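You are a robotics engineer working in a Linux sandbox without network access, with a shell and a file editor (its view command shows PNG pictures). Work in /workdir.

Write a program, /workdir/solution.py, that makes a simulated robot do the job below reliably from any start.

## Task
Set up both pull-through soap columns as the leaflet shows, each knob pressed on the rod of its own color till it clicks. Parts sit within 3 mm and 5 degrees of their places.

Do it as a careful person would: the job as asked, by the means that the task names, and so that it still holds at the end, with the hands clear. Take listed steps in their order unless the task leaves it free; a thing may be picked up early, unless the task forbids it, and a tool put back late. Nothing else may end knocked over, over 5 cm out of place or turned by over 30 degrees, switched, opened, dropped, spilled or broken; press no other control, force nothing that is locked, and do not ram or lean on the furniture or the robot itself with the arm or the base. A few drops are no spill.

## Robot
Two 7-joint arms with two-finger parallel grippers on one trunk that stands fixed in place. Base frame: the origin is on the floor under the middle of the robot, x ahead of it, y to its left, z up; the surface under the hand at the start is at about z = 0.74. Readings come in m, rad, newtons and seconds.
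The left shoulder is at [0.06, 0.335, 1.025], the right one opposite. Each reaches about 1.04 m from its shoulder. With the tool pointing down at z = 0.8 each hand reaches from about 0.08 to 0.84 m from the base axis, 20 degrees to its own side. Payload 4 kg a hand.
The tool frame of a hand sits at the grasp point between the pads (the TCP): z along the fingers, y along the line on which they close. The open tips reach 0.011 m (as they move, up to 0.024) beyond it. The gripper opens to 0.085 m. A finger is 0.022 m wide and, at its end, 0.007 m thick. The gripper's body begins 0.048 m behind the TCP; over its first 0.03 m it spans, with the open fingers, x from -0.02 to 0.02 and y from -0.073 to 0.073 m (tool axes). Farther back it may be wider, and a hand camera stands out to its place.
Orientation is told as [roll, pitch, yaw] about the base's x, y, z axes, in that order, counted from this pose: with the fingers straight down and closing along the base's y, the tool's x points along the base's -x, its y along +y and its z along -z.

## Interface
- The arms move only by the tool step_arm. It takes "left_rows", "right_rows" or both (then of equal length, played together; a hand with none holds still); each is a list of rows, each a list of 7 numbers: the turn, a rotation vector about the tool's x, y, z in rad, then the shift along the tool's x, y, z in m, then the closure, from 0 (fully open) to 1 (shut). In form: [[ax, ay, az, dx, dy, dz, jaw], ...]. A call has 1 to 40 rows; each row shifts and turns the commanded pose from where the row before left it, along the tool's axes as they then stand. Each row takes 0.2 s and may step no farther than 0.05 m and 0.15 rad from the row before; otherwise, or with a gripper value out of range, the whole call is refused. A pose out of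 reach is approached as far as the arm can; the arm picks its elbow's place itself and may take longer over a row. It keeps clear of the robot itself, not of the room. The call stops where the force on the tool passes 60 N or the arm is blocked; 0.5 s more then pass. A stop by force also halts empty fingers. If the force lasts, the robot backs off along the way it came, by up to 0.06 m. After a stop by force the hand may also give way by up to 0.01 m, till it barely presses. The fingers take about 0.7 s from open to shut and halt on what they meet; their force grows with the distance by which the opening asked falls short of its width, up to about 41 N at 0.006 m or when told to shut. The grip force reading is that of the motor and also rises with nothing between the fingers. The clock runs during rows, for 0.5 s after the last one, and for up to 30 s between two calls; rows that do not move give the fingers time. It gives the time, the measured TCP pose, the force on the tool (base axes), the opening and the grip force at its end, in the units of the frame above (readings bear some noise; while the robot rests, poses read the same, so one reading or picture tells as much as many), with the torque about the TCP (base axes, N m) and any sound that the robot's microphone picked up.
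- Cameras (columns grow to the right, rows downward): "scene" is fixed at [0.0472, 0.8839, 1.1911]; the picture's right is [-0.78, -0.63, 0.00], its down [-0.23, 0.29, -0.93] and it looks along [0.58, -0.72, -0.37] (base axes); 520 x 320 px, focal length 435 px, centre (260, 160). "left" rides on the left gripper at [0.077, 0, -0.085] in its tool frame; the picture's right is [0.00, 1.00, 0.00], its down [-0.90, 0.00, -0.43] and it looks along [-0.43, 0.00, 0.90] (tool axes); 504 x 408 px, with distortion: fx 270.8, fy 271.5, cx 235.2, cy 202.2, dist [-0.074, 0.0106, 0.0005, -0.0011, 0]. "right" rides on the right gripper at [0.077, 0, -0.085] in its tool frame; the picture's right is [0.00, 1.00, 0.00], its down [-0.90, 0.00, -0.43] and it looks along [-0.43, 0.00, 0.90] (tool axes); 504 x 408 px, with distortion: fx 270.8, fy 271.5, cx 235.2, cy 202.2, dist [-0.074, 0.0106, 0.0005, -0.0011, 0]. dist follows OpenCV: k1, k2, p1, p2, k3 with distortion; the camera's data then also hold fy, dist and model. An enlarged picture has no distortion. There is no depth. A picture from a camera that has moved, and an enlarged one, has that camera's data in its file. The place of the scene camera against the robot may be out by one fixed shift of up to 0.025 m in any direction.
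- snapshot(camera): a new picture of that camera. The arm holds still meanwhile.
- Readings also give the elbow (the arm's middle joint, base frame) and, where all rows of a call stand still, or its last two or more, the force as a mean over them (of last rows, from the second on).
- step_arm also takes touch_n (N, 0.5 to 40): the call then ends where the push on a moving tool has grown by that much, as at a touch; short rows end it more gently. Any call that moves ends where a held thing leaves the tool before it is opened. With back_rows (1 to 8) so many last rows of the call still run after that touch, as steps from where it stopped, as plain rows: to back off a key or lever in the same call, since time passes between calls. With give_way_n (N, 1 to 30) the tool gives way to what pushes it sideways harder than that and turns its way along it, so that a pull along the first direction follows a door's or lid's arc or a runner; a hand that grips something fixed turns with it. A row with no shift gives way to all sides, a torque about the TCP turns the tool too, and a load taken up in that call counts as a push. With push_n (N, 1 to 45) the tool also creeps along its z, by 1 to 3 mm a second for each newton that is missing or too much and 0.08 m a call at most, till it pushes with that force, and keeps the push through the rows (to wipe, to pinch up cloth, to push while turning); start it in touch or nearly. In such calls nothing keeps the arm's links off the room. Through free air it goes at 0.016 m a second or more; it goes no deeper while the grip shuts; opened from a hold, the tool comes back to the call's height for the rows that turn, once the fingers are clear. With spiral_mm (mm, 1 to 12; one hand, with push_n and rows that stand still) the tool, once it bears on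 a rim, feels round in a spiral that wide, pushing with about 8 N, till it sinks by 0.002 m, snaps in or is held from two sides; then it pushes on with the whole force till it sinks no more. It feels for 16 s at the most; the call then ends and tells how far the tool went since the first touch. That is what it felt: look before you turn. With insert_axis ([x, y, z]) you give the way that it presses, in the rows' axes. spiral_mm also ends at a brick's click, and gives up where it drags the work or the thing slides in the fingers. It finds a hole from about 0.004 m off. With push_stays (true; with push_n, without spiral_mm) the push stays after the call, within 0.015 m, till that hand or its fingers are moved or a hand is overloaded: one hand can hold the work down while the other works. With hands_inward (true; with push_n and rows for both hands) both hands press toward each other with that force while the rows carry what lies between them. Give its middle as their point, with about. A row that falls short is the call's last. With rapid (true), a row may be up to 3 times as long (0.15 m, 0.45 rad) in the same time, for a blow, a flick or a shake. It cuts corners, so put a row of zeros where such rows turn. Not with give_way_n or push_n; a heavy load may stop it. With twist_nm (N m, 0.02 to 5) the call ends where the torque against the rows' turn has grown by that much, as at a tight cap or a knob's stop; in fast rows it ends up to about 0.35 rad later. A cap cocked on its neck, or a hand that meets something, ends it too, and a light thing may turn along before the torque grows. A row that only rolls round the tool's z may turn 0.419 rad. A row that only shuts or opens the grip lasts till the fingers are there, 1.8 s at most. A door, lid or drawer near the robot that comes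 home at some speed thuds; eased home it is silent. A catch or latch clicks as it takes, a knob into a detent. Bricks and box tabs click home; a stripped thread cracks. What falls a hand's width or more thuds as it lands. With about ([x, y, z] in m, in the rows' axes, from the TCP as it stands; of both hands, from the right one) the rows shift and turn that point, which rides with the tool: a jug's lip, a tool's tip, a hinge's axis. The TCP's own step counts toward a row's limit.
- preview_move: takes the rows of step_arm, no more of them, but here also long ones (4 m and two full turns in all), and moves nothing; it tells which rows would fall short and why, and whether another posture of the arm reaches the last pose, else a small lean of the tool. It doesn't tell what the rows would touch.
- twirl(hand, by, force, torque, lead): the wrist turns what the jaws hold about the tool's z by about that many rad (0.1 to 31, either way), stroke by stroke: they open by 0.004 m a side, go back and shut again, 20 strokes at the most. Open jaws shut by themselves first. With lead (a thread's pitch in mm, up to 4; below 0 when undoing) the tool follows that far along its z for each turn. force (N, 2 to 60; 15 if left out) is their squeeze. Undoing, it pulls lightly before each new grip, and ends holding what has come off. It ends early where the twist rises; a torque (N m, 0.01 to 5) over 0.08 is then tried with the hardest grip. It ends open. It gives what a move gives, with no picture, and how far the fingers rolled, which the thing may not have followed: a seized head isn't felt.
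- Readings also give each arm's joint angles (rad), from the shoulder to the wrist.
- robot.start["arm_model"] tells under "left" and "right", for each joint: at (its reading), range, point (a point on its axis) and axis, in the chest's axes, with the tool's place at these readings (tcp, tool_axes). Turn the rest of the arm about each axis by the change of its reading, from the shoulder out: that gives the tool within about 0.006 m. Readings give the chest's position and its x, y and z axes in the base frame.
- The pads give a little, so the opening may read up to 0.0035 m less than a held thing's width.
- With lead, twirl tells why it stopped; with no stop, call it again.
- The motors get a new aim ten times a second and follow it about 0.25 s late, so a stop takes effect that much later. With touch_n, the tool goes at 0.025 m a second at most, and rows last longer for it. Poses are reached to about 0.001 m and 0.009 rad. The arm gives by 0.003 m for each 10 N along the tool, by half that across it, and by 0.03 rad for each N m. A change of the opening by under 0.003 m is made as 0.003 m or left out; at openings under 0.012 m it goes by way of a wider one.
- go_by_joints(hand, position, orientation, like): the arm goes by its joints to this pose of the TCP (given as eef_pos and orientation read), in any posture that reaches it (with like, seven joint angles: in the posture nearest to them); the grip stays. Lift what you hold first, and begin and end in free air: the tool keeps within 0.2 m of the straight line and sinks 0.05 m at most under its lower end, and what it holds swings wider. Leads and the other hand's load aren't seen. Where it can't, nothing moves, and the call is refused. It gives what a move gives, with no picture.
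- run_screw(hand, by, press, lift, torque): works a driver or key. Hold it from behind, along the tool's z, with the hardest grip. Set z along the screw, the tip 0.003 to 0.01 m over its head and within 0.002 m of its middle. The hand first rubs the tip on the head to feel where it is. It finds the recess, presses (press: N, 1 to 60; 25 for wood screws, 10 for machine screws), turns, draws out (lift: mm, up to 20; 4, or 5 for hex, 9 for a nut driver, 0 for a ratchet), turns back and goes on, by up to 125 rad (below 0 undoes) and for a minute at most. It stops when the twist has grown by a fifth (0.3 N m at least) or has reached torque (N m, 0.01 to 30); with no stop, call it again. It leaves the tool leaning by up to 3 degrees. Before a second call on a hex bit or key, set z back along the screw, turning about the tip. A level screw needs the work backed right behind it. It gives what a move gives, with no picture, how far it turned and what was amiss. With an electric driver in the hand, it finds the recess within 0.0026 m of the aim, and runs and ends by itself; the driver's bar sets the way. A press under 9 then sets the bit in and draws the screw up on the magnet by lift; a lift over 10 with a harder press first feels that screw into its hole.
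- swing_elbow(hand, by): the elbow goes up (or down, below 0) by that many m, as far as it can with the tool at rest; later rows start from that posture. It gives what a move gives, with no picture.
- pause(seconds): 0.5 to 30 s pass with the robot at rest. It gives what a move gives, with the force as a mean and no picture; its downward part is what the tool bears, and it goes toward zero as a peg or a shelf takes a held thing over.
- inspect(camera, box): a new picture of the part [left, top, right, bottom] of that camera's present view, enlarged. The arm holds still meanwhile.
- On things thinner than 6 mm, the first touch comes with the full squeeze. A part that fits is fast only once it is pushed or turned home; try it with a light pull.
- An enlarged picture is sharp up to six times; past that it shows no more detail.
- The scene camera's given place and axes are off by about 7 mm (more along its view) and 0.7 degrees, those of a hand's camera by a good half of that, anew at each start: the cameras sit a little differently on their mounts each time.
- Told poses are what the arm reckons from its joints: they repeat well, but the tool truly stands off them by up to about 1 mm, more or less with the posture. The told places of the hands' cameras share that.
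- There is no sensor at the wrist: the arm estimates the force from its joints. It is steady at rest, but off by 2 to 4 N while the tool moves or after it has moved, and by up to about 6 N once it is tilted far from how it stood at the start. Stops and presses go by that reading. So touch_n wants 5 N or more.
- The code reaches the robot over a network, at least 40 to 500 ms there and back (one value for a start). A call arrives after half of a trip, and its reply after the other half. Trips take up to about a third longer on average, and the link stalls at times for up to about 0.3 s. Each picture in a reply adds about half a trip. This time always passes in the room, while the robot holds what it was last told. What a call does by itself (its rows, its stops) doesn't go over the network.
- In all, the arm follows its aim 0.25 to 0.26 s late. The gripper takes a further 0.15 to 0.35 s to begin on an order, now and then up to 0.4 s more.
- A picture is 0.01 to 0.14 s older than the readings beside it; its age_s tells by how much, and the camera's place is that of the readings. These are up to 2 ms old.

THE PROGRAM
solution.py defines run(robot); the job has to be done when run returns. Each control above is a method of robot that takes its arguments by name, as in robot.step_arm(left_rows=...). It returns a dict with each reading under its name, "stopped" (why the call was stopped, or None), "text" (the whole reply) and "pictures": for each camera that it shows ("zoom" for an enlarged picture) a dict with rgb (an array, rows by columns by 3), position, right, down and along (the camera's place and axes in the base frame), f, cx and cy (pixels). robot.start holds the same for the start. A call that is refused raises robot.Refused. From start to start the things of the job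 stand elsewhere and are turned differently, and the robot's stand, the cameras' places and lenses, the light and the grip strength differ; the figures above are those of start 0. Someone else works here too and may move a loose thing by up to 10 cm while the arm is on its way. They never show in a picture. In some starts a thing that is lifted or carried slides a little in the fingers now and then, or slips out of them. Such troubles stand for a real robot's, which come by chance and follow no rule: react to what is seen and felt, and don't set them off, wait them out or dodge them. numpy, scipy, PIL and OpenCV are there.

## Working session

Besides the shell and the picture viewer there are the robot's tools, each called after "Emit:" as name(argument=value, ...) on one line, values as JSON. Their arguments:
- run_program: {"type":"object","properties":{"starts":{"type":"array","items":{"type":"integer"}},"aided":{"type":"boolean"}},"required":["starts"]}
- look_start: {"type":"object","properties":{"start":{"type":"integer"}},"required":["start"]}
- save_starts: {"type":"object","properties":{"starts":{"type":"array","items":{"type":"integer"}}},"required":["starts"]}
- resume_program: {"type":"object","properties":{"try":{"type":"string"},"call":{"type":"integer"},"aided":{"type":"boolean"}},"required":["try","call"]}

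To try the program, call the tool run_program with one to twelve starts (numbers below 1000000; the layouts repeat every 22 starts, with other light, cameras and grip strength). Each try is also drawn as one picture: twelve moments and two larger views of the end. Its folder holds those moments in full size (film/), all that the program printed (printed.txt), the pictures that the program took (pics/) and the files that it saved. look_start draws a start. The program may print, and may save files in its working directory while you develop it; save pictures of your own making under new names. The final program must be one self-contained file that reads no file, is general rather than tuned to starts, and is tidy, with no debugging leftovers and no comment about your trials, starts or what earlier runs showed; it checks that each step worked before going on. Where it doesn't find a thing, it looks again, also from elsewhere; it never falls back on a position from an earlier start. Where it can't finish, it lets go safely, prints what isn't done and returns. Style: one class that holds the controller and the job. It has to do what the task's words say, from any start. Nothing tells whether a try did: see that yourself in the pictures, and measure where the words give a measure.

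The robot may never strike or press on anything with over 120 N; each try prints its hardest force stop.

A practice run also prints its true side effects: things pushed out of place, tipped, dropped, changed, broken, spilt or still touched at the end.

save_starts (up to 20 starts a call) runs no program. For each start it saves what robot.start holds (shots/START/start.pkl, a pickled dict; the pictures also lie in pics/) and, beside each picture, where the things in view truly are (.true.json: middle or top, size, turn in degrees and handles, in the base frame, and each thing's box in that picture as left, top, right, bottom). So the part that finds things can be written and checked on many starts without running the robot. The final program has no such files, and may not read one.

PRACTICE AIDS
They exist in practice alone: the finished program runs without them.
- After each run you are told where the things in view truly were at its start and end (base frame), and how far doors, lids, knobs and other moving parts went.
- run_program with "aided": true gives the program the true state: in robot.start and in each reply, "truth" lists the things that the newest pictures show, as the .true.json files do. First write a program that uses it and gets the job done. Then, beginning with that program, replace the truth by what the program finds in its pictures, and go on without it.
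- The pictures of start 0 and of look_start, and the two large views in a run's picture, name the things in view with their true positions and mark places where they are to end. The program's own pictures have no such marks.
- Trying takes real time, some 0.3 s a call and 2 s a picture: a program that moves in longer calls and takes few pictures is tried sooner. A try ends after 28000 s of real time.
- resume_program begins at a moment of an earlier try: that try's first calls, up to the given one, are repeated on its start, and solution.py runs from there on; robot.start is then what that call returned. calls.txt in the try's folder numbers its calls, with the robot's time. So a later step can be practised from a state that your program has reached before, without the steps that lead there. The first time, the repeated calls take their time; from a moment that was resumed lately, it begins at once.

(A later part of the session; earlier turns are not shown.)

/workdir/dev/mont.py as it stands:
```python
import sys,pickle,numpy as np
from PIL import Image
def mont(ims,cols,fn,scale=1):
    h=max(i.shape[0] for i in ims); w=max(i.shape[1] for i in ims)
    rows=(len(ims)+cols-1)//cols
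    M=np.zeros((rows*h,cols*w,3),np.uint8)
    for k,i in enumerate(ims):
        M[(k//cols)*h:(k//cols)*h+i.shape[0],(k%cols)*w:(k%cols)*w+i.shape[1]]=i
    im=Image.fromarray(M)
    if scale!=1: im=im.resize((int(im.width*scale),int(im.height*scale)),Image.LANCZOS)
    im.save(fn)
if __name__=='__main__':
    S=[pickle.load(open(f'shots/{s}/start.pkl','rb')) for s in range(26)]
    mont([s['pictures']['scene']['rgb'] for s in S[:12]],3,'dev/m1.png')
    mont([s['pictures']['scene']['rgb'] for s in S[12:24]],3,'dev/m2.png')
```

```bash
cd /workdir && ls && ls runs | tail -20 && wc -l src/*.py && cat src/a_vision.py
```

```text
dev
pics
runs
shots
solution.py
src
start0
011_start3
011_start4
011_start5
011_start6
011_start7
011_start8
011_start9
012_start15
012_start16
012_start2
012_start7
012_start8
013_start10
013_start15
013_start16
013_start19
013_start3
013_start4
013_start6
013_start9
   727 src/a_vision.py
   958 src/b_job.py
  1685 src/full.py
  3370 total
"""Sets up the two pull-through soap columns in the order that the leaflet shows.

Every thing on the table is a small model that is fitted to the edges and colours
in the pictures of the hand cameras. The cameras are calibrated on the stand. Each
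part is measured before it is gripped, in the grip, and again where it has been put.
"""
import functools
import itertools
from types import SimpleNamespace as Record

import cv2
import numpy as np
from scipy.optimize import least_squares, linprog
from scipy.spatial.transform import Rotation

MM = 1e-3
TABLE = 0.74
UP = np.array([0.0, 0.0, 1.0])
PARTS = ('cup', 'yoke', 'tube', 'rod', 'guide', 'knob')

# The plan of the table: the corner of the first cell, the cell's size and the cell count.
PLAN_CORNER = np.array([0.14, -0.68])
CELL = 2 * MM
PLAN_SIZE = (440, 680)


# ---------------------------------------------------------------- geometry

def rotation(vector):
    return cv2.Rodrigues(np.array(vector, float))[0]


def rotation_vector(matrix):
    return Rotation.from_matrix(matrix).as_rotvec()


def unit(vectors):
    return vectors / (np.linalg.norm(vectors, axis=-1, keepdims=True) + 1e-12)


def frame(axes=np.eye(3), origin=(0, 0, 0)):
    pose = np.eye(4)
    pose[:3, :3], pose[:3, 3] = axes, origin
    return pose


def inverse(pose):
    return frame(pose[:3, :3].T, -pose[:3, :3].T @ pose[:3, 3])


def apply(pose, points):
    return np.asarray(points) @ pose[:3, :3].T + pose[:3, 3]


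def shifted(pose, shift):
    return frame(pose[:3, :3], pose[:3, 3] + shift)


def nudged(pose, step, pivot):
    """The pose shifted by step[:3] and turned by step[3:] about the pivot."""
    turn = rotation(step[3:])
    return frame(turn @ pose[:3, :3], turn @ (pose[:3, 3] - pivot) + pivot + step[:3])


def swing(start, end):
    """The rotation vector that takes one direction to another by the shortest way."""
    axis = np.cross(start, end)
    return unit(axis) * np.arctan2(np.linalg.norm(axis), np.dot(start, end))


def tilt_of(pose):
    return np.arccos(np.clip(pose[2, 2], -1, 1))


def way_of(pose):
    tilt = tilt_of(pose)
    return 'upright' if tilt < 0.9 else 'lying' if tilt < 2.3 else 'inverted'


def heading_of(pose):
    return np.arctan2(pose[1, 0], pose[0, 0])


def wrapped(angle, period=2 * np.pi):
    return (angle + period / 2) % period - period / 2


def ramp(value, zero, one):
    return np.clip((value - zero) / (one - zero), 0, 1)


# ---------------------------------------------------------------- models, in mm

def disc(radius, low, high, x=0):
    return x, 0, radius, radius, low, high, 1


def block(half_x, half_y, low, high, x=0, y=0):
    return x, y, half_x, half_y, low, high, 0


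def circle(radius, z, x=0, count=16):
    angle = np.arange(count) * 2 * np.pi / count
    return np.stack([x + radius * np.cos(angle), radius * np.sin(angle), np.full(count, z)], 1)


def lattice(xs, ys, zs):
    return np.array(list(itertools.product(xs, ys, zs)), float)


def rectangle(half_x, half_y, z, share=0.92):
    a, b = half_x * share, half_y * share
    return ([((-a, s * half_y, z), (a, s * half_y, z)) for s in (-1, 1)]
            + [((s * half_x, -b, z), (s * half_x, b, z)) for s in (-1, 1)])


def corners(solid):
    """The points whose hull is the solid."""
    x, y, half_x, half_y, low, high, is_round = solid
    if is_round:
        return np.vstack([circle(half_x, z, x, 24) for z in (low, high)])
    return lattice((x - half_x, x + half_x), (y - half_y, y + half_y), (low, high))


def surface(solids, spacing):
    """Points all over the solids, at most so many m apart."""
    points = []
    for x, y, half_x, half_y, low, high, is_round in solids:
        xs, ys, zs = (np.linspace(a, b, int((b - a) / spacing) + 2)
                      for a, b in ((x - half_x, x + half_x), (y - half_y, y + half_y), (low, high)))
        if is_round:
            points += [circle(radius, z, x, int(7 * radius / spacing) + 4) for z in zs
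                       for radius in (np.arange(half_x, 0, -spacing) if z in (low, high) else [half_x])]
        else:
            points += [lattice(xs[[0, -1]], ys, zs), lattice(xs, ys[[0, -1]], zs), lattice(xs, ys, zs[[0, -1]])]
    return np.unique(np.vstack(points), axis=0)


def model(solids, holes=(), rims=(), lines=(), barrels=(), dome=(), marks=(), spacing=3.0, **facts):
    """A shape: its solids less its holes, the edges that it shows, and marks that bear its colour.

    A rim is (x, radius, z), a barrel (x, radius, low, high) and the dome a profile of (radius, z).
    """
    points, tangents = [np.zeros((0, 3))], [np.zeros((0, 3))]
    for x, radius, z in rims:
        ring = circle(radius, z, x, max(10, round(2 * np.pi * radius / spacing)))
        points.append(ring)
        tangents.append(np.cross(UP, ring - [x, 0, z]))
    for start, end in np.reshape(lines, (-1, 2, 3)):
        points.append(np.linspace(start, end, max(3, round(np.linalg.norm(end - start) / spacing))))
        tangents.append(np.tile(end - start, (len(points[-1]), 1)))
    to_metres = np.array([MM] * 6 + [1])
    solids = np.reshape(solids, (-1, 7)) * to_metres
    hull = np.vstack([corners(solid) for solid in solids])
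    centre = (hull.min(0) + hull.max(0)) / 2
    return Record(solids=solids, holes=np.reshape(holes, (-1, 7)) * to_metres, hull=hull, centre=centre,
                  size=np.linalg.norm(hull - centre, axis=1).max(), spacing=spacing * MM,
                  points=np.vstack(points) * MM, tangents=unit(np.vstack(tangents)),
                  barrels=np.reshape(barrels, (-1, 4)) * MM, dome=np.reshape(dome, (-1, 2)) * MM,
                  marks=np.reshape(marks, (-1, 3)) * MM, **facts)


def both(*rows):
    """Rows that begin with an x, each at that x and at its mirror image."""
    return [(side * row[0], *row[1:]) for row in rows for side in (-1, 1)]


def fingertip(opening):
    """How far the fingers reach beyond the TCP at this opening, in m."""
    return np.sqrt(0.057 ** 2 - (opening / 2 - 0.0058) ** 2) - 0.0326


def finger_solids(opening):
    tip, inner = fingertip(opening) / MM, opening / MM / 2
    return [block(half_x, (outer - start) / 2, tip - back, tip - front, y=side * (inner + (outer + start) / 2))
            for half_x, start, outer, front, back in ((11, 0, 7.5, 0, 18), (12, 0, 18, 18, 38), (19, -4, 31, 38, 68))
            for side in (-1, 1)] + [block(21, 50 + inner * 0.55, -95, -48)]


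def polyline(*points):
    """Points about half a unit apart on the lines through these."""
    return np.vstack([np.linspace(a, b, round(2 * np.linalg.norm(np.subtract(a, b))), False) for a, b in zip(points, points[1:])])


# level: the height of the edges by which a thing is first found. is_round: a turn about its axis is no change.
SHAPES = {
    'stand': model([block(119.7, 51.8, 0, 24), block(24, 10.5, 24, 66), *both(disc(3, 66, 75, 14))],
                   holes=both(disc(30.2, 18, 40, 64)), rims=both((64, 29.7, 18), (64, 31.64, 24), (14, 1.8, 75)),
                   lines=rectangle(119.45, 51.6, 24) + rectangle(23.8, 10.3, 65.6, 0.8), spacing=4,
                   marks=lattice(np.linspace(-110, 110, 12), np.linspace(-42, 42, 5), [20]),
                   level=24, is_round=False),
    'board': model([block(110, 155, 0, 6)], lines=rectangle(110, 155, 6), spacing=10,
                   marks=lattice(np.linspace(-100, 100, 9), np.linspace(-145, 145, 12), [6]),
                   level=6, is_round=False),
    'ring': model([disc(29, 0, 12)], holes=[disc(23, 6, 13)], rims=[(0, 29, 12), (0, 23, 12), (0, 29, 6), (0, 23, 6)],
                  marks=circle(26, 12, count=32), level=12, is_round=True),
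    'leaflet': model([block(96.5 - x / 2, 210, 0, (x + 12) * 1.98, x / 2) for x in range(0, 133, 11)],
                     lines=[((-96.5, -200, 1), (-96.5, 200, 1)), ((37.5, -200, 265), (37.5, 200, 265)),
                            *[((-96.5, y, 1), (37.5, y, 265)) for y in (-210, 210)]], spacing=10,
                     marks=[(-96.5 + 0.506 * z, y, z) for z in (3, 10) for y in range(-200, 201, 10)],
                     level=3, is_round=False),
    'cup': model([disc(29.7, 0, 20)], holes=[disc(26.5, 4, 21)], barrels=[(0, 29.7, 3, 18)],
                 rims=[(0, 29.7, 20), (0, 29.7, 1.1), (0, 27.68, 20), (0, 26.5, 4)],
                 marks=np.vstack([circle(24, 10, count=24), circle(12, 10, count=12)]), level=20, is_round=True),
    'yoke': model([block(38, 12.05, 0, 8.8), *both(disc(34, 0, 8.8, 64))],
                  holes=both(disc(26.9, -1, 10, 64), disc(3.6, -1, 10, 14)),
                  rims=both((64, 34, 8.5), (64, 34, 0.3), (64, 28, 8.8), (64, 26.9, 0), (14, 4.67, 8.8), (14, 3.6, 0)),
                  lines=[((-29, y, z), (29, y, z)) for y in (-12.05, 12.05) for z in (0.3, 8.5)],
                  marks=np.vstack([circle(30.5, 6, -64, 24), circle(30.5, 6, 64, 24),
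                                   lattice(range(-28, 29, 8), (-8, 8), [6])]), level=9, is_round=False),
    'tube': model([disc(25.8, 0, 90)], holes=[disc(23.4, -1, 91)], barrels=[(0, 25.8, 4, 86)],
                  rims=[(0, 25.8, 90), (0, 23.4, 90), (0, 25.8, 0), (0, 23.4, 0)],
                  marks=np.vstack([circle(24, z, count=20) for z in range(5, 90, 10)]), level=90, is_round=True),
    'rod': model([disc(22.1, 0, 2.5), disc(4, 2.5, 125)], rims=[(0, 22.1, 2.5), (0, 22.1, 0), (0, 2.7, 126)],
                 barrels=[(0, 4, 12, 123)], marks=circle(19, 2, count=24), level=3, is_round=True),
    'guide': model([disc(28, 6, 15), disc(23, 0, 6)], holes=[disc(18, -1, 16)], barrels=[(0, 28, 7, 14)],
                   rims=[(0, 28, 15), (0, 28, 6), (0, 18, 15), (0, 9.5, 15), (0, 4.6, 15), (0, 23, 0), (0, 18, 0)],
                   marks=circle(23, 11, count=24), level=15, is_round=True),
    'rod top': model([disc(4, 100, 124.6)], rims=[(0, 2.7, 126), (0, 4, 124.6)], barrels=[(0, 4, 102, 124)],
                     spacing=1, level=126, is_round=True),
    'knob': model([disc(11.6, 0, 2), disc(12.5, 2, 17.3), disc(9.5, 17.3, 21)], holes=[disc(6, -1, 3)],
                  rims=[(0, 11.6, 0), (0, 6, 0)], spacing=2,
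                  dome=polyline((11.6, 0), (12.5, 2), (12.5, 16.6), (11.8, 18.4), (10.1, 20), (5.5, 21.5), (0, 22)),
                  marks=np.vstack([circle(8.5, 4, count=10), circle(8.5, 15, count=10)]), level=14, is_round=True),
}


def new_thing(kind, colour, pose=None, shape=None):
    return Record(kind=kind, colour=colour, shape=shape or SHAPES[kind], pose=pose, match=0.0, evidence=0.0)


def moved(thing, pose):
    return Record(**{**vars(thing), 'pose': pose})


def by_edges(thing):
    """The thing, to be told by its edges alone if the hand's shadow would change its colour."""
    return Record(**{**vars(thing), 'colour': None if thing.colour in ('white', 'black') else thing.colour})


def among(thing, things):
    return any(thing is other for other in things)


def centre_of(thing):
    return apply(thing.pose, thing.shape.centre)


def pivot_of(thing):
    return apply(thing.pose, UP * thing.shape.level * MM)


def gap(one, other):
    return np.linalg.norm(centre_of(one) - centre_of(other))


def hides(shape, points, eye, margin):
    """Which points the shape, grown by the margin, hides from the eye; all in the shape's own frame."""
    reach = np.linalg.norm(eye - points, axis=1)
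    dx, dy, dz = ((eye - points) / reach[:, None] + 1e-9).T

    def slab(start, step, low, high):
        ends = (low - start) / step, (high - start) / step
        return np.minimum(*ends), np.maximum(*ends)

    def passage(solids, grow):
        x, y, half_x, half_y, low, high, is_round = solids.T[..., None]
        x, y, half_x, half_y = points[:, 0] - x, points[:, 1] - y, half_x + grow, half_y + grow
        (x0, x1), (y0, y1) = slab(x, dx, -half_x, half_x), slab(y, dy, -half_y, half_y)
        z0, z1 = slab(points[:, 2], dz, low - grow, high + grow)
        flat = dx * dx + dy * dy
        middle = -(x * dx + y * dy) / flat
        half = np.sqrt(np.maximum(middle ** 2 - (x * x + y * y - half_x ** 2) / flat, 0))
        return (np.maximum(np.where(is_round, middle - half, np.maximum(x0, y0)), np.maximum(z0, 0)),
                np.minimum(np.where(is_round, middle + half, np.minimum(x1, y1)), np.minimum(z1, reach)))

    enter, leave = passage(shape.solids, margin)
    inside = leave - enter
    if len(shape.holes):
        start, end = passage(shape.holes, -margin)
        inside -= np.maximum(np.minimum(leave[:, None], end) - np.maximum(enter[:, None], start), 0).sum(1)
    return (inside > 0.1 * MM).any(0)


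def outline(shape, eye):
    """Points on the shape's edges and silhouettes that the eye sees, and their tangents."""
    points, tangents = [shape.points], [shape.tangents]
    for x, radius, low, high in shape.barrels:
        bearing = np.arctan2(eye[1], eye[0] - x)
        spread = np.arccos(min(1, radius / (np.hypot(eye[0] - x, eye[1]) + 1e-9)))
        heights = np.linspace(low, high, max(2, round((high - low) / shape.spacing)))
        for angle in (bearing - spread, bearing + spread) if spread > 0.2 else ():
            points.append(lattice([x + radius * np.cos(angle)], [radius * np.sin(angle)], heights))
            tangents.append(np.tile(UP, (len(heights), 1)))
    points, tangents = np.vstack(points), np.vstack(tangents)
    seen = ~hides(shape, points, eye, -0.2 * MM)
    points, tangents = points[seen], tangents[seen]
    if len(shape.dome):
        outward, slope = circle(1, 0, count=48)[:, None], unit(np.gradient(shape.dome, axis=0))
        surface = outward * shape.dome[:, :1] + UP * shape.dome[:, 1:]
        normals = outward * slope[:, 1:] - UP * slope[:, :1]
        facing = ((eye - surface) * normals).sum(2)
        for here, there in ((np.s_[:, :-1], np.s_[:, 1:]), (np.s_[:, ::4], np.s_[np.arange(-1, 47), ::4])):
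            limb = facing[here] * facing[there] < 0
            share = (facing[here][limb] / (facing[here] - facing[there])[limb])[:, None]
            place, normal = ((1 - share) * grid[here][limb] + share * grid[there][limb] for grid in (surface, normals))
            points, tangents = np.vstack([points, place]), np.vstack([tangents, unit(np.cross(normal, eye - place))])
    return points, tangents


# ---------------------------------------------------------------- pictures

def new_view(picture, hand, blockers):
    """A picture, with the things in it that ride on the hand."""
    axes = Rotation.from_matrix(np.transpose([picture['right'], picture['down'], picture['along']])).as_matrix()
    told = frame(axes, picture['position'])
    rgb = np.asarray(picture['rgb'], np.uint8)
    return Record(hand=hand, told=told, camera=told, f=picture['f'], middle=np.array([picture['cx'], picture['cy']]) - 0.5,
< truncated lines 351-482 >
...limits = np.array(doubt)[[0, 0, 1, 2, 2, 3]] * [1, 1, 1, lever, lever, 0 if thing.shape.is_round else lever]
    stride = max(limits[0], min(limits.max(), 2 * limits[0]))
    while stride > 0.5 * MM:
        found, basis = traces(thing, views, others), freedom(thing, doubt)
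        if not found:
            break
        best = np.zeros(6)
        for share in (1, 0.6):
            trials = random.normal(size=(300, 6)) * np.minimum(1, stride * share / (limits + 1e-9))
            trials = best + np.vstack([np.zeros(6), trials])
            edges, colours = agreement(thing, found, trials @ basis.T, 0.45 * stride)
            best = trials[np.argmax(edges + 0.3 * colours - 0.004 * ((drift + trials) ** 2).sum(1))]
        thing, drift, stride = moved(thing, nudged(thing.pose, basis @ best, pivot_of(thing))), drift + best, stride * 0.62
    return thing


def edge_offsets(part, reach):
    """How far along its normal each point's edge lies in the picture, in pixels, and which have one."""
    steps = np.arange(-reach - 1, reach + 1.01, 0.5)
    normals, line = part.normals[:, None], part.pixels[:part.count, None]
    profile = sum(sample(layer(part.view, 'image', 0), line + normals * steps[:, None] + side * normals[..., ::-1] * [-1, 1])
                  for side in (-1.5, 0, 1.5)) / 3
    slope = np.linalg.norm(profile[:, 2:] - profile[:, :-2], axis=2)
    before, here, after = slope[:, :-2], slope[:, 1:-1], slope[:, 2:]
    merit = ((here > before) & (here >= after) & (here > 2)) * np.sqrt(here) * np.exp(-2 * (steps[2:-2] / reach) ** 2)
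    peak = np.arange(part.count), merit.argmax(1)
    fine = 0.25 * (before - after)[peak] / np.minimum((before - 2 * here + after)[peak], -1e-6)
    return steps[2:-2][peak[1]] + np.clip(fine, -0.5, 0.5), merit[peak] > 0


def refine(thing, views, others, doubt):
    """The pose by least squares on the edges, with how well it then agrees with the pictures."""
    drift = np.zeros(6)
    for reach in np.array([1.6, 1.2, 0.9, 0.7, 0.5, 0.5]) * MM:
        found, basis = traces(thing, views, others), freedom(thing, doubt)
        if not found:
            break
        rows, offsets, widths = [], [], []
        for part in found:
            pixels = max(2.0, np.round(reach * part.scale))
            offset, valid = edge_offsets(part, pixels)
            rows.append((part.normals[:, None] @ part.motion[:part.count])[valid, 0] @ basis)
            offsets.append(offset[valid])
            widths.append(np.full(valid.sum(), max(0.6, pixels / 4)))
        rows, offsets, widths, step = np.vstack(rows), np.hstack(offsets), np.hstack(widths), np.zeros(6)
        for _ in range(4):
            weighted = rows.T / (widths ** 2 + (offsets - rows @ step) ** 2)
            step = np.linalg.solve(weighted @ rows + np.eye(6), weighted @ offsets - drift)
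        thing, drift = moved(thing, nudged(thing.pose, basis @ step, pivot_of(thing))), drift + step
    return judged(thing, views, others)


def judged(thing, views, others):
    """The thing with its match (1 is perfect) and with the evidence for it, which grows with what is seen."""
    thing, found = moved(thing, thing.pose), traces(thing, views, others)
    thing.match, thing.evidence = 0.0, 0.0
    if found:
        edges, colours = agreement(thing, found, np.zeros((1, 6)), 0)
        thing.match = edges[0] * ramp(colours[0], 0.05, 0.4)
        thing.evidence = (thing.match - 0.3) * sum(part.count for part in found)
    return thing


def fit(thing, views, others, doubt):
    found = refine(search(thing, views, others, doubt), views, others, doubt)
    for view in views:
        view.cache.clear()
    return found


def likeliest(fits):
    """The fit with the most evidence; for a knob, whose attitudes differ little in outline, with the best match."""
    return max(fits, default=None, key=lambda found: found.evidence if found.kind != 'knob'
               else found.match + 0.05 * (way_of(found.pose) == 'upright'))


# ---------------------------------------------------------------- searching the table

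def to_cells(points):
    return (np.asarray(points)[..., :2] - PLAN_CORNER) / CELL


def plan_points(height):
    return np.dstack([*(np.indices(PLAN_SIZE) * CELL + PLAN_CORNER[:, None, None]), np.full(PLAN_SIZE, height)])


def silhouettes(view, things, grow):
    """The pixels that these things cover, and so many more around them."""
    mask = np.zeros(view.size[::-1], np.uint8)
    for thing in things:
        for solid in thing.shape.solids:
            pixels = project(view, apply(thing.pose, corners(solid)))
            cv2.fillConvexPoly(mask, cv2.convexHull(np.rint(np.clip(pixels, -2e4, 2e4)).astype(np.int32)), 1)
    return cv2.dilate(mask, np.ones((2 * grow + 1, 2 * grow + 1))) > 0


def unexplained(view, things):
    """The view without what the hand and the known things account for."""
    solid = [thing for thing in things if thing.kind not in ('table', 'board')]
    free = ~silhouettes(view, solid + view.blockers, 3)
    rims = np.zeros(free.shape, bool)
    for flat in things:
        if flat.kind in ('table', 'board'):
            area = silhouettes(view, [flat], 2)
            rims |= area & (cv2.erode(area.astype(np.uint8), np.ones((11, 11))) == 0)
    return Record(**{**vars(view), 'cache': {}, 'free': free, 'novel': (free & ~rims)[..., None]})


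def table_gray(views):
    """The colour of the bare table top in these views."""
    colours = []
    for view in views:
        points = lattice(np.arange(0.35, 0.7, 0.01), np.arange(-0.5, 0.5, 0.01), [TABLE])
        colours.extend(sample(smoothed(view.rgb), project(view, points[in_sight(view, points, [])])[None])[0])
    colours = np.array(colours)
    return np.median(colours[(np.ptp(colours, axis=1) < 0.28 * colours.max(1)) & (colours.max(1) > 50)], 0)


def table_plan(views, height, colour):
    """The views' edge fields and their tint of that colour, laid over each other on the plane at that height.

    Clear plastic has no colour; the strength of the edges, which its glints raise, stands in for it.
    """
    layers, cover = np.zeros((*PLAN_SIZE, 3), np.float32), np.full(PLAN_SIZE, 0.5, np.float32)
    for view in views:
        pixels = project(view, plan_points(height))
        valid = ((pixels > 2) & (pixels < view.size - 3)).all(2)
        valid &= sample(view.free.astype(np.float32), pixels) > 0.5
        field = sample(layer(view, 'edges', 0), pixels)[valid]
        angle = np.arctan2(field[:, 1], field[:, 0]) / 2
        across = [(np.gradient(pixels, axis=axis)[valid] * np.c_[np.cos(angle), np.sin(angle)]).sum(1) for axis in (0, 1)]
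        angle, strength = 2 * np.arctan2(across[1], across[0]), np.hypot(*field.T)
        tone = sample(layer(view, colour, 0), pixels)[valid] if colour else 0 * angle
        layers[valid] += np.c_[strength * np.cos(angle), strength * np.sin(angle), tone]
        cover += valid
        view.cache.clear()
    cosine, sine, tone = cv2.split(cv2.GaussianBlur(layers / cover[..., None], (0, 0), 0.7))
    return cosine, sine, tone if colour else np.hypot(cosine, sine)


def table_top(views):
    """The table as a thing: the rectangle around all the gray that the views show."""
    bare = (table_plan([unexplained(view, []) for view in views], TABLE, 'gray')[2] > 0.35).astype(np.uint8)
    _, labels, sizes, _ = cv2.connectedComponentsWithStats(cv2.morphologyEx(bare, cv2.MORPH_OPEN, np.ones((9, 9))))
    cells = np.argwhere((labels > 0) & (sizes[labels, cv2.CC_STAT_AREA] > 5000)).astype(np.float32)
    middle, size, angle = cv2.minAreaRect(cells)
    pose = frame(rotation(UP * np.radians(angle)), [*(PLAN_CORNER + np.array(middle) * CELL), TABLE])
    return new_thing('table', 'gray', pose, model([block(*np.array(size) * CELL / MM / 2, -1, 0)]))


def lies_over(flat, points, margin=0.0):
    """Which of the points lie over the flat thing, that far or farther inside its edge."""
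    return (abs(apply(inverse(flat.pose), points)[..., :2]) < flat.shape.solids[0, 2:4] - margin).all(-1)


def resting_tilt(kind, way):
    return np.radians({'upright': 0, 'lying': 98 if kind == 'rod' else 91, 'inverted': 180}[way])


def settled(thing, boards):
    """The thing as it would rest there: on the table, on a board or across a board's edge."""
    axis, origin, tilt = thing.pose[:3, 2], thing.pose[:3, 3], resting_tilt(thing.kind, way_of(thing.pose))
    axes = rotation(swing(axis, unit(axis * [1, 1, 0]) * np.sin(tilt) + UP * np.cos(tilt))) @ thing.pose[:3, :3]
    foot = surface(thing.shape.solids, MM) @ axes.T
    foot = foot[foot[:, 2] < foot[:, 2].min() + 7 * MM]
    floor = TABLE + 6 * MM * sum((lies_over(board, origin + foot) for board in boards), np.zeros(len(foot)))
    *slope, height = linprog([*(axes @ thing.shape.centre)[:2], 1], -np.c_[foot[:, :2], np.ones(len(foot))],
                             foot[:, 2] - floor, bounds=[(-0.4, 0.4)] * 2 + [(None, None)]).x
    return moved(thing, frame(rotation(swing(UP, unit(UP - [*slope, 0]))) @ axes, [*origin[:2], height]))


def response(shape, pose, height, layers):
    """For each cell of the plan, how well the shape fits there; a lone straight edge counts for little."""
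    half = int(shape.size / CELL) + 10

    def filtered(plane, points, values):
        kernel = np.zeros((2 * half + 1, 2 * half + 1), np.float32)
        np.add.at(kernel, tuple(np.rint(points[:, :2] / CELL + half).astype(int).T), values)
        return cv2.filter2D(plane, -1, kernel, borderType=cv2.BORDER_CONSTANT)

    points, tangents = outline(shape, apply(inverse(pose), [0, 0, 3]))
    points, tangents, marks = apply(pose, points), tangents @ pose[:3, :3].T, apply(pose, shape.marks)
    near = abs(points[:, 2] - height) < (15 if way_of(pose) == 'upright' else 30) * MM
    points, angles = points[near], 2 * np.arctan2(tangents[near, 0], -tangents[near, 1])
    side = np.linalg.svd(points[:, :2], full_matrices=False)[0].sum(1) > 0
    one, other = (np.maximum(sum(filtered(plane, points[mask], wave(angles[mask]) / len(angles))
                                 for plane, wave in zip(layers, (np.cos, np.sin))), 0) for mask in (side, ~side))
    total = 0.25 * (one + other) + 1.5 * np.sqrt(one * other)
    if len(marks):
        area = np.zeros((2 * half + 1, 2 * half + 1), np.uint8)
        cv2.fillConvexPoly(area, cv2.convexHull(np.rint(marks[:, 1::-1] / CELL + half).astype(np.int32)), 1)
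        around = (np.argwhere(cv2.dilate(area, np.ones((19, 19))) > cv2.dilate(area, np.ones((11, 11)))) - half) * CELL
        total += filtered(layers[2], np.vstack([marks[:, :2], around]),
                          np.r_[np.full(len(marks), 1 / len(marks)), np.full(len(around), -0.8 / len(around))])
    return total


def resting(shape, axes, point):
    """The pose in which the shape, so turned, has its middle over the point and its lowest part level with it."""
    return frame(axes, point - axes @ shape.centre * [1, 1, 0] - UP * (shape.hull @ axes[2]).min())


def candidates(thing, way, views, region, floor, count):
    """The likeliest poses of the thing, resting in that way at that height, among the plan's cells in the region."""
    shape, turns = thing.shape, attitudes(thing.kind, way)
    poses = [resting(shape, axes, UP * floor) for axes in turns]
    height = apply(poses[0], UP * shape.level * MM if way == 'upright' else shape.centre)[2]
    layers = table_plan(views, height, thing.colour)
    best, which, found = np.zeros(PLAN_SIZE), np.zeros(PLAN_SIZE, int), []
    for index, pose in enumerate(poses):
        merit = response(shape, pose, height, layers) * region
        best, which = np.maximum(best, merit), np.where(merit > best, index, which)
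    for _ in range(count):
        cell = np.unravel_index(best.argmax(), PLAN_SIZE)
        if best[cell] > 0.05:
            found.append(shifted(poses[which[cell]], [*(PLAN_CORNER + np.array(cell) * CELL), 0]))
        cv2.circle(best, cell[::-1], max(8, int(shape.size / CELL) // 3 + 3), -1, -1)
    return found


def attitudes(kind, way):
    """The turns in which a thing may rest in that way."""
    if kind == 'leaflet':
        headings = range(-45, 46, 5)
    elif way == 'lying':
        headings = range(0, 180 if kind == 'tube' else 360, 10)
    else:
        headings = [0] if SHAPES[kind].is_round else range(0, 180, 6)
    return [rotation(UP * heading) @ rotation([0, resting_tilt(kind, way), 0]) for heading in np.radians(headings)]


def clearest(thing, views, others, count):
    """The views, each from a place of its own, that show the thing best."""
    chosen = []
    for part in sorted(traces(thing, views, others), key=lambda part: -part.share * np.sqrt(part.scale)):
        if all(np.linalg.norm(part.view.camera[:3, 3] - view.camera[:3, 3]) > 0.01 for view in chosen):
            chosen.append(part.view)
    return chosen[:count]


def other_attitudes(thing):
    """The thing at its present place in the other ways in which it could rest or lean there."""
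    present, way = thing.pose[:3, :3], way_of(thing.pose)
    turns = [rotation(0.3 * axis) @ present for axis in circle(1, 0, count=4)]
    if way == 'lying' or not thing.shape.is_round:
        turns += [rotation(UP * angle) @ present for angle in (-0.12, 0.12)]
    if way == 'upright':
        turns += [rotation(swing(present[:, 2], UP)) @ present]
    if thing.kind in ('cup', 'guide', 'knob'):
        turns += attitudes(thing.kind, 'upright') + attitudes(thing.kind, 'inverted')
    if thing.kind == 'knob':
        turns += attitudes('knob', 'lying')[::4]
    anchor = UP * thing.shape.level * MM if way == 'upright' and thing.kind in ('tube', 'rod') else thing.shape.centre
    return [moved(thing, frame(axes, apply(thing.pose, anchor) - axes @ anchor)) for axes in turns]


def levelled(pose):
    return frame(rotation(UP * heading_of(pose)), [*pose[:2, 3], TABLE])


def mount_correction(stand, sightings):
    """The camera's true pose in its told one, from views of the stand that were each fitted on their own."""
    def as_pose(values):
        return frame(rotation(values[3:]), values[:3])

    def residuals(values):
        mount, place, *slips = values.reshape(-1, 6) * doubts
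        pose, parts = nudged(level, place, level[:3, 3]), [values]
        for (seen, part), slip in zip(sightings, slips):
            view = Record(**{**vars(part.view), 'camera': part.view.told @ as_pose(slip) @ as_pose(mount)})
            pixels = project(view, apply(pose @ inverse(seen.pose), part.points[:part.count]))
            parts.append(((pixels - part.pixels[:part.count]) * part.normals).sum(1) / 0.6)
        return np.hstack(parts)

    level = levelled(stand.pose)
    doubts = np.array([[4, 4, 4, 7, 7, 7], [20, 20, 0.4, 0.1, 0.1, 100]] + [[0.4] * 3 + [1.2] * 3] * len(sightings)) * MM
    mount, place = least_squares(residuals, np.zeros(doubts.size), method='lm').x.reshape(-1, 6)[:2] * doubts[:2]
    return as_pose(mount), nudged(level, place, level[:3, 3])
```

```bash
cd /workdir; cat dev/evv.py; cat dev/ed.py
```

```text
"""usage: evv.py RUN idx... : overlay of fit events -> dev/m.png"""
import sys,pickle,numpy as np,cv2
sys.path[:0]=['/workdir/src','/workdir/dev']
import full as V
from mont import mont
def load(run):
    return pickle.load(open(f'/workdir/runs/{run}/ev.pkl','rb'))
def thing(d,pose=None):
    sh=None
    if d['kind']=='hand':
        sh=V.model(d['solids']/np.array([1e-3]*6+[1]))
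    return V.new_thing(d['kind'],d['colour'],d['pose'] if pose is None else pose,sh)
def view(views,i):
    v=views[i]
    rgb=cv2.imdecode(v['rgb'],1)
    return V.Record(hand=v['hand'],told=v['told'],camera=v['camera'],f=v['f'],blockers=[thing(b) for b in v['blockers']],gray=v['gray'],cache={},middle=v['middle'],rgb=rgb,size=np.array(rgb.shape[1::-1]),edges=V.edge_field(V.smoothed(rgb)),novel=True)
def draw(vw,t,others,col=(0,255,0),im=None):
    im=vw.rgb.copy() if im is None else im
    p=V.trace(t,vw,others)
    if p:
        for u in p.pixels[:p.count]: cv2.circle(im,(int(u[0]*16),int(u[1]*16)),14,col,-1,cv2.LINE_AA,4)
    return im
if __name__=='__main__':
    ev,views=load(sys.argv[1]); ims=[]; cols=3; scale=1
    for a in sys.argv[2:]:
        if a.startswith('c'): cols=int(a[1:]); continue
        if a.startswith('s'): scale=float(a[1:]); continue
        raw=a.endswith('r'); e=ev[int(a.rstrip('r'))]
        for i in e['views']:
            vw=view(views,i)
            im=vw.rgb.copy() if raw else draw(vw,thing(e['start'],e['pose']),[thing(o) for o in e['others']])
            cv2.putText(im,f"{a} {e['who']} {e['start']['kind']} {e['match']:.2f}",(4,16),0,0.55,(255,255,0),2)
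            ims.append(im)
    mont(ims,cols,'/workdir/dev/m.png',scale)
def edit(p,*pairs):
    p={'a':'/workdir/src/a_vision.py','b':'/workdir/src/b_job.py','w':'/workdir/dev/wrap.py'}.get(p,p); s=open(p).read()
    for q in pairs:
        if len(q)==3:
            i=s.index(q[0]); j=s.index(q[1],i); s=s[:i]+q[2]+s[j:]
        else:
            assert s.count(q[0])==1,(s.count(q[0]),q[0]); s=s.replace(*q)
    open(p,'w').write(s)
```

```bash
cd /workdir && sed -n 295,486p src/a_vision.py
```

```text
    points, tangents = np.vstack(points), np.vstack(tangents)
    seen = ~hides(shape, points, eye, -0.2 * MM)
    points, tangents = points[seen], tangents[seen]
    if len(shape.dome):
        outward, slope = circle(1, 0, count=48)[:, None], unit(np.gradient(shape.dome, axis=0))
        surface = outward * shape.dome[:, :1] + UP * shape.dome[:, 1:]
        normals = outward * slope[:, 1:] - UP * slope[:, :1]
        facing = ((eye - surface) * normals).sum(2)
        for here, there in ((np.s_[:, :-1], np.s_[:, 1:]), (np.s_[:, ::4], np.s_[np.arange(-1, 47), ::4])):
            limb = facing[here] * facing[there] < 0
            share = (facing[here][limb] / (facing[here] - facing[there])[limb])[:, None]
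            place, normal = ((1 - share) * grid[here][limb] + share * grid[there][limb] for grid in (surface, normals))
            points, tangents = np.vstack([points, place]), np.vstack([tangents, unit(np.cross(normal, eye - place))])
    return points, tangents


# ---------------------------------------------------------------- pictures

def new_view(picture, hand, blockers):
    """A picture, with the things in it that ride on the hand."""
    axes = Rotation.from_matrix(np.transpose([picture['right'], picture['down'], picture['along']])).as_matrix()
    told = frame(axes, picture['position'])
    rgb = np.asarray(picture['rgb'], np.uint8)
    return Record(hand=hand, told=told, camera=told, f=picture['f'], middle=np.array([picture['cx'], picture['cy']]) - 0.5,
                  rgb=rgb, size=np.array(rgb.shape[1::-1]), edges=edge_field(smoothed(rgb)), novel=True,
                  blockers=blockers, gray=None, cache={})


def smoothed(rgb):
    return cv2.GaussianBlur(rgb.astype(np.float32), (0, 0), 0.7)


def project(view, points):
    local = apply(inverse(view.camera), points)
    return view.middle + view.f * local[..., :2] / np.maximum(local[..., 2:], 1e-3)


def sample(image, pixels):
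    pixels = pixels.astype(np.float32)
    return cv2.remap(image, pixels[..., 0], pixels[..., 1], cv2.INTER_LINEAR, borderMode=cv2.BORDER_REPLICATE)


def in_sight(view, points, others):
    """Which points lie in the picture with none of the other things before them."""
    pixels, eye = project(view, points), view.camera[:3, 3]
    seen = ((pixels > 4) & (pixels < view.size - 5)).all(1)
    for other in [*view.blockers, *others]:
        if not seen.any():
            break
        offset = centre_of(other) - eye
        if np.linalg.norm(np.cross(unit(points[seen] - eye), offset), axis=1).min() < other.shape.size + 2 * MM:
            back = inverse(other.pose)
            margin = {'hand': 1.0, 'table': -3.0, 'board': -1.0, 'ring': -0.5}.get(other.kind, 0.5) * MM
            seen[seen] = ~hides(other.shape, apply(back, points[seen]), apply(back, eye), margin)
    return seen


def tint(image, gray, colour):
    """How much each pixel has the colour, from 0 to 1, judged against the gray of the table."""
    red, green, blue = np.log((image + 4) / (gray.astype(np.float32) + 4)).transpose(2, 0, 1)
    warm, yellow, light = red - green, green - blue, np.maximum(red, green)
    if colour == 'orange':
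        return ramp(warm, 0.34, 0.48) * ramp(yellow, 0.1, 0.25)
    if colour == 'brown':
        return ramp(warm, 0.17, 0.24) * ramp(warm, 0.55, 0.42) * ramp(yellow, 0.15, 0.25) * ramp(light, -0.9, -0.5)
    if colour == 'tan':
        return ramp(warm, 0.04, 0.09) * ramp(warm, 0.24, 0.18) * ramp(yellow, 0.1, 0.18) * ramp(light, -0.4, -0.1)
    if colour == 'pink':
        return ramp(warm, 0.15, 0.3) * ramp(yellow, 0.12, 0.0)
    if colour == 'teal':
        return ramp(warm, -0.12, -0.25)
    if colour == 'gray':
        return ramp(np.hypot(warm, yellow), 0.12, 0.07) * ramp(abs(light), 0.7, 0.5)
    if colour == 'white':
        return ramp(np.hypot(warm, yellow), 0.2, 0.1) * ramp(light, -0.05, min(0.3, np.log(255 / gray.max())))
    return ramp(np.hypot(warm, yellow), 0.25, 0.12) * ramp(light, -0.3, -0.6)


def edge_field(image):
    """The directions of sharp edges as doubled angles: about 1 long on an edge, near 0 in grain and soft shade."""
    detail = image - cv2.GaussianBlur(image, (0, 0), 3)
    gx, gy = cv2.Sobel(detail, -1, 1, 0), cv2.Sobel(detail, -1, 0, 1)
    xx, yy, xy = (cv2.GaussianBlur(cv2.transform(a * b, np.ones((1, 3))), (0, 0), 0.7)
                  for a, b in ((gx, gx), (gy, gy), (gx, gy)))
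    energy = xx + yy
    grain = float(np.percentile(energy[::3, ::3], 40))
    scale = np.maximum(energy, 0.15 * cv2.dilate(energy, np.ones((7, 7)))) + 3 * grain + 4
    return np.dstack([xx - yy, 2 * xy]) / scale[..., None]


def layer(view, name, blur):
    """The view's image, its edge field or one of its tints, blurred by about that many pixels."""
    key = name, 0 if blur < 1.2 else min(16, 2 ** round(np.log2(blur)))
    if key not in view.cache:
        if key[1]:
            view.cache[key] = cv2.GaussianBlur(layer(view, name, 0), (0, 0), key[1])
        elif name == 'image':
            view.cache[key] = smoothed(view.rgb)
        elif name == 'edges':
            view.cache[key] = view.edges * view.novel
        else:
            view.cache[key] = tint(layer(view, 'image', 0), view.gray, name)
    return view.cache[key]


# ---------------------------------------------------------------- fitting a model to pictures

def trace(thing, view, others):
    """Where the thing's edges and marks lie in the view, and how they move with its pose."""
    eye, axes, pivot = view.camera[:3, 3], view.camera[:3, :3], pivot_of(thing)
    points, tangents = outline(thing.shape, apply(inverse(thing.pose), eye))
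    count = len(points)
    points = apply(thing.pose, np.vstack([points, thing.shape.marks]))
    seen = in_sight(view, points, others)
    tangents, points = tangents[seen[:count]] @ thing.pose[:3, :3].T, points[seen]
    if len(tangents) < 8:
        return None
    local = (points - eye) @ axes
    by_shift = (axes.T[:2] - (local[:, :2] / local[:, 2:])[..., None] * axes[:, 2]) * (view.f / local[:, 2, None, None])
    along = unit((by_shift[:len(tangents)] @ tangents[..., None])[..., 0])
    normals = along[:, ::-1] * [-1, 1]
    return Record(view=view, points=points, pixels=project(view, points), count=len(normals), normals=normals,
                  doubled=np.stack([normals[:, 0] ** 2 - normals[:, 1] ** 2, 2 * normals.prod(1)], 1),
                  motion=np.concatenate([by_shift, np.cross((points - pivot)[:, None], by_shift)], 2),
                  scale=view.f / np.median(local[:, 2]), share=seen[:count].mean())


def traces(thing, views, others):
    return [found for found in (trace(thing, view, others) for view in views) if found]


def agreement(thing, found, steps, blur):
    """For each small change of the pose: how well the edges agree, and how well the colour does."""
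    edges, colours = [], [np.zeros((len(steps), 0))]
    for part in found:
        pixels = part.pixels + (steps @ part.motion.reshape(-1, 6).T).reshape(len(steps), -1, 2)
        field = sample(layer(part.view, 'edges', blur * part.scale), pixels[:, :part.count])
        edges.append(field[..., 0] * part.doubled[:, 0] + field[..., 1] * part.doubled[:, 1])
        if thing.colour and len(part.pixels) > part.count:
            colours.append(sample(layer(part.view, thing.colour, blur * part.scale), pixels[:, part.count:]))
    colours = np.hstack(colours)
    return np.hstack(edges).mean(1), colours.mean(1) if colours.size else np.ones(len(steps))


def freedom(thing, doubt):
    """The pose's doubts (sideways, height, tilt, heading) as columns of steps; a round thing has no spin."""
    sideways, height, tilt, heading = doubt
    turns = thing.pose[:3, :3] * [tilt, tilt, 1e-6 if thing.shape.is_round else heading]
    return np.block([[np.diag([sideways, sideways, height]), np.zeros((3, 3))], [np.zeros((3, 3)), turns]])


def search(thing, views, others, doubt):
    """The pose near the thing's that agrees best with the pictures, by random steps that grow shorter."""
    random, drift = np.random.default_rng(0), np.zeros(6)
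    lever = 0.6 * np.linalg.norm(thing.shape.hull - UP * thing.shape.level * MM, axis=1).max()
    limits = np.array(doubt)[[0, 0, 1, 2, 2, 3]] * [1, 1, 1, lever, lever, 0 if thing.shape.is_round else lever]
    stride = max(limits[0], min(limits.max(), 2 * limits[0]))
    while stride > 0.5 * MM:
        found, basis = traces(thing, views, others), freedom(thing, doubt)
        if not found:
            break
        best = np.zeros(6)
        for share in (1, 0.6):
            trials = random.normal(size=(300, 6)) * np.minimum(1, stride * share / (limits + 1e-9))
            trials = best + np.vstack([np.zeros(6), trials])
            edges, colours = agreement(thing, found, trials @ basis.T, 0.45 * stride)
            best = trials[np.argmax(edges + 0.3 * colours - 0.004 * ((drift + trials) ** 2).sum(1))]
        thing, drift, stride = moved(thing, nudged(thing.pose, basis @ best, pivot_of(thing))), drift + best, stride * 0.62
    return thing


def edge_offsets(part, reach):
    """How far along its normal each point's edge lies in the picture, in pixels, and which have one."""
    steps = np.arange(-reach - 1, reach + 1.01, 0.5)
    normals, line = part.normals[:, None], part.pixels[:part.count, None]
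    profile = sum(sample(layer(part.view, 'image', 0), line + normals * steps[:, None] + side * normals[..., ::-1] * [-1, 1])
                  for side in (-1.5, 0, 1.5)) / 3
    slope = np.linalg.norm(profile[:, 2:] - profile[:, :-2], axis=2)
    before, here, after = slope[:, :-2], slope[:, 1:-1], slope[:, 2:]
    merit = ((here > before) & (here >= after) & (here > 2)) * np.sqrt(here) * np.exp(-2 * (steps[2:-2] / reach) ** 2)
    peak = np.arange(part.count), merit.argmax(1)
    fine = 0.25 * (before - after)[peak] / np.minimum((before - 2 * here + after)[peak], -1e-6)
    return steps[2:-2][peak[1]] + np.clip(fine, -0.5, 0.5), merit[peak] > 0


def refine(thing, views, others, doubt):
    """The pose by least squares on the edges, with how well it then agrees with the pictures."""
    drift = np.zeros(6)
    for reach in np.array([1.6, 1.2, 0.9, 0.7, 0.5, 0.5]) * MM:
        found, basis = traces(thing, views, others), freedom(thing, doubt)
        if not found:
            break
```

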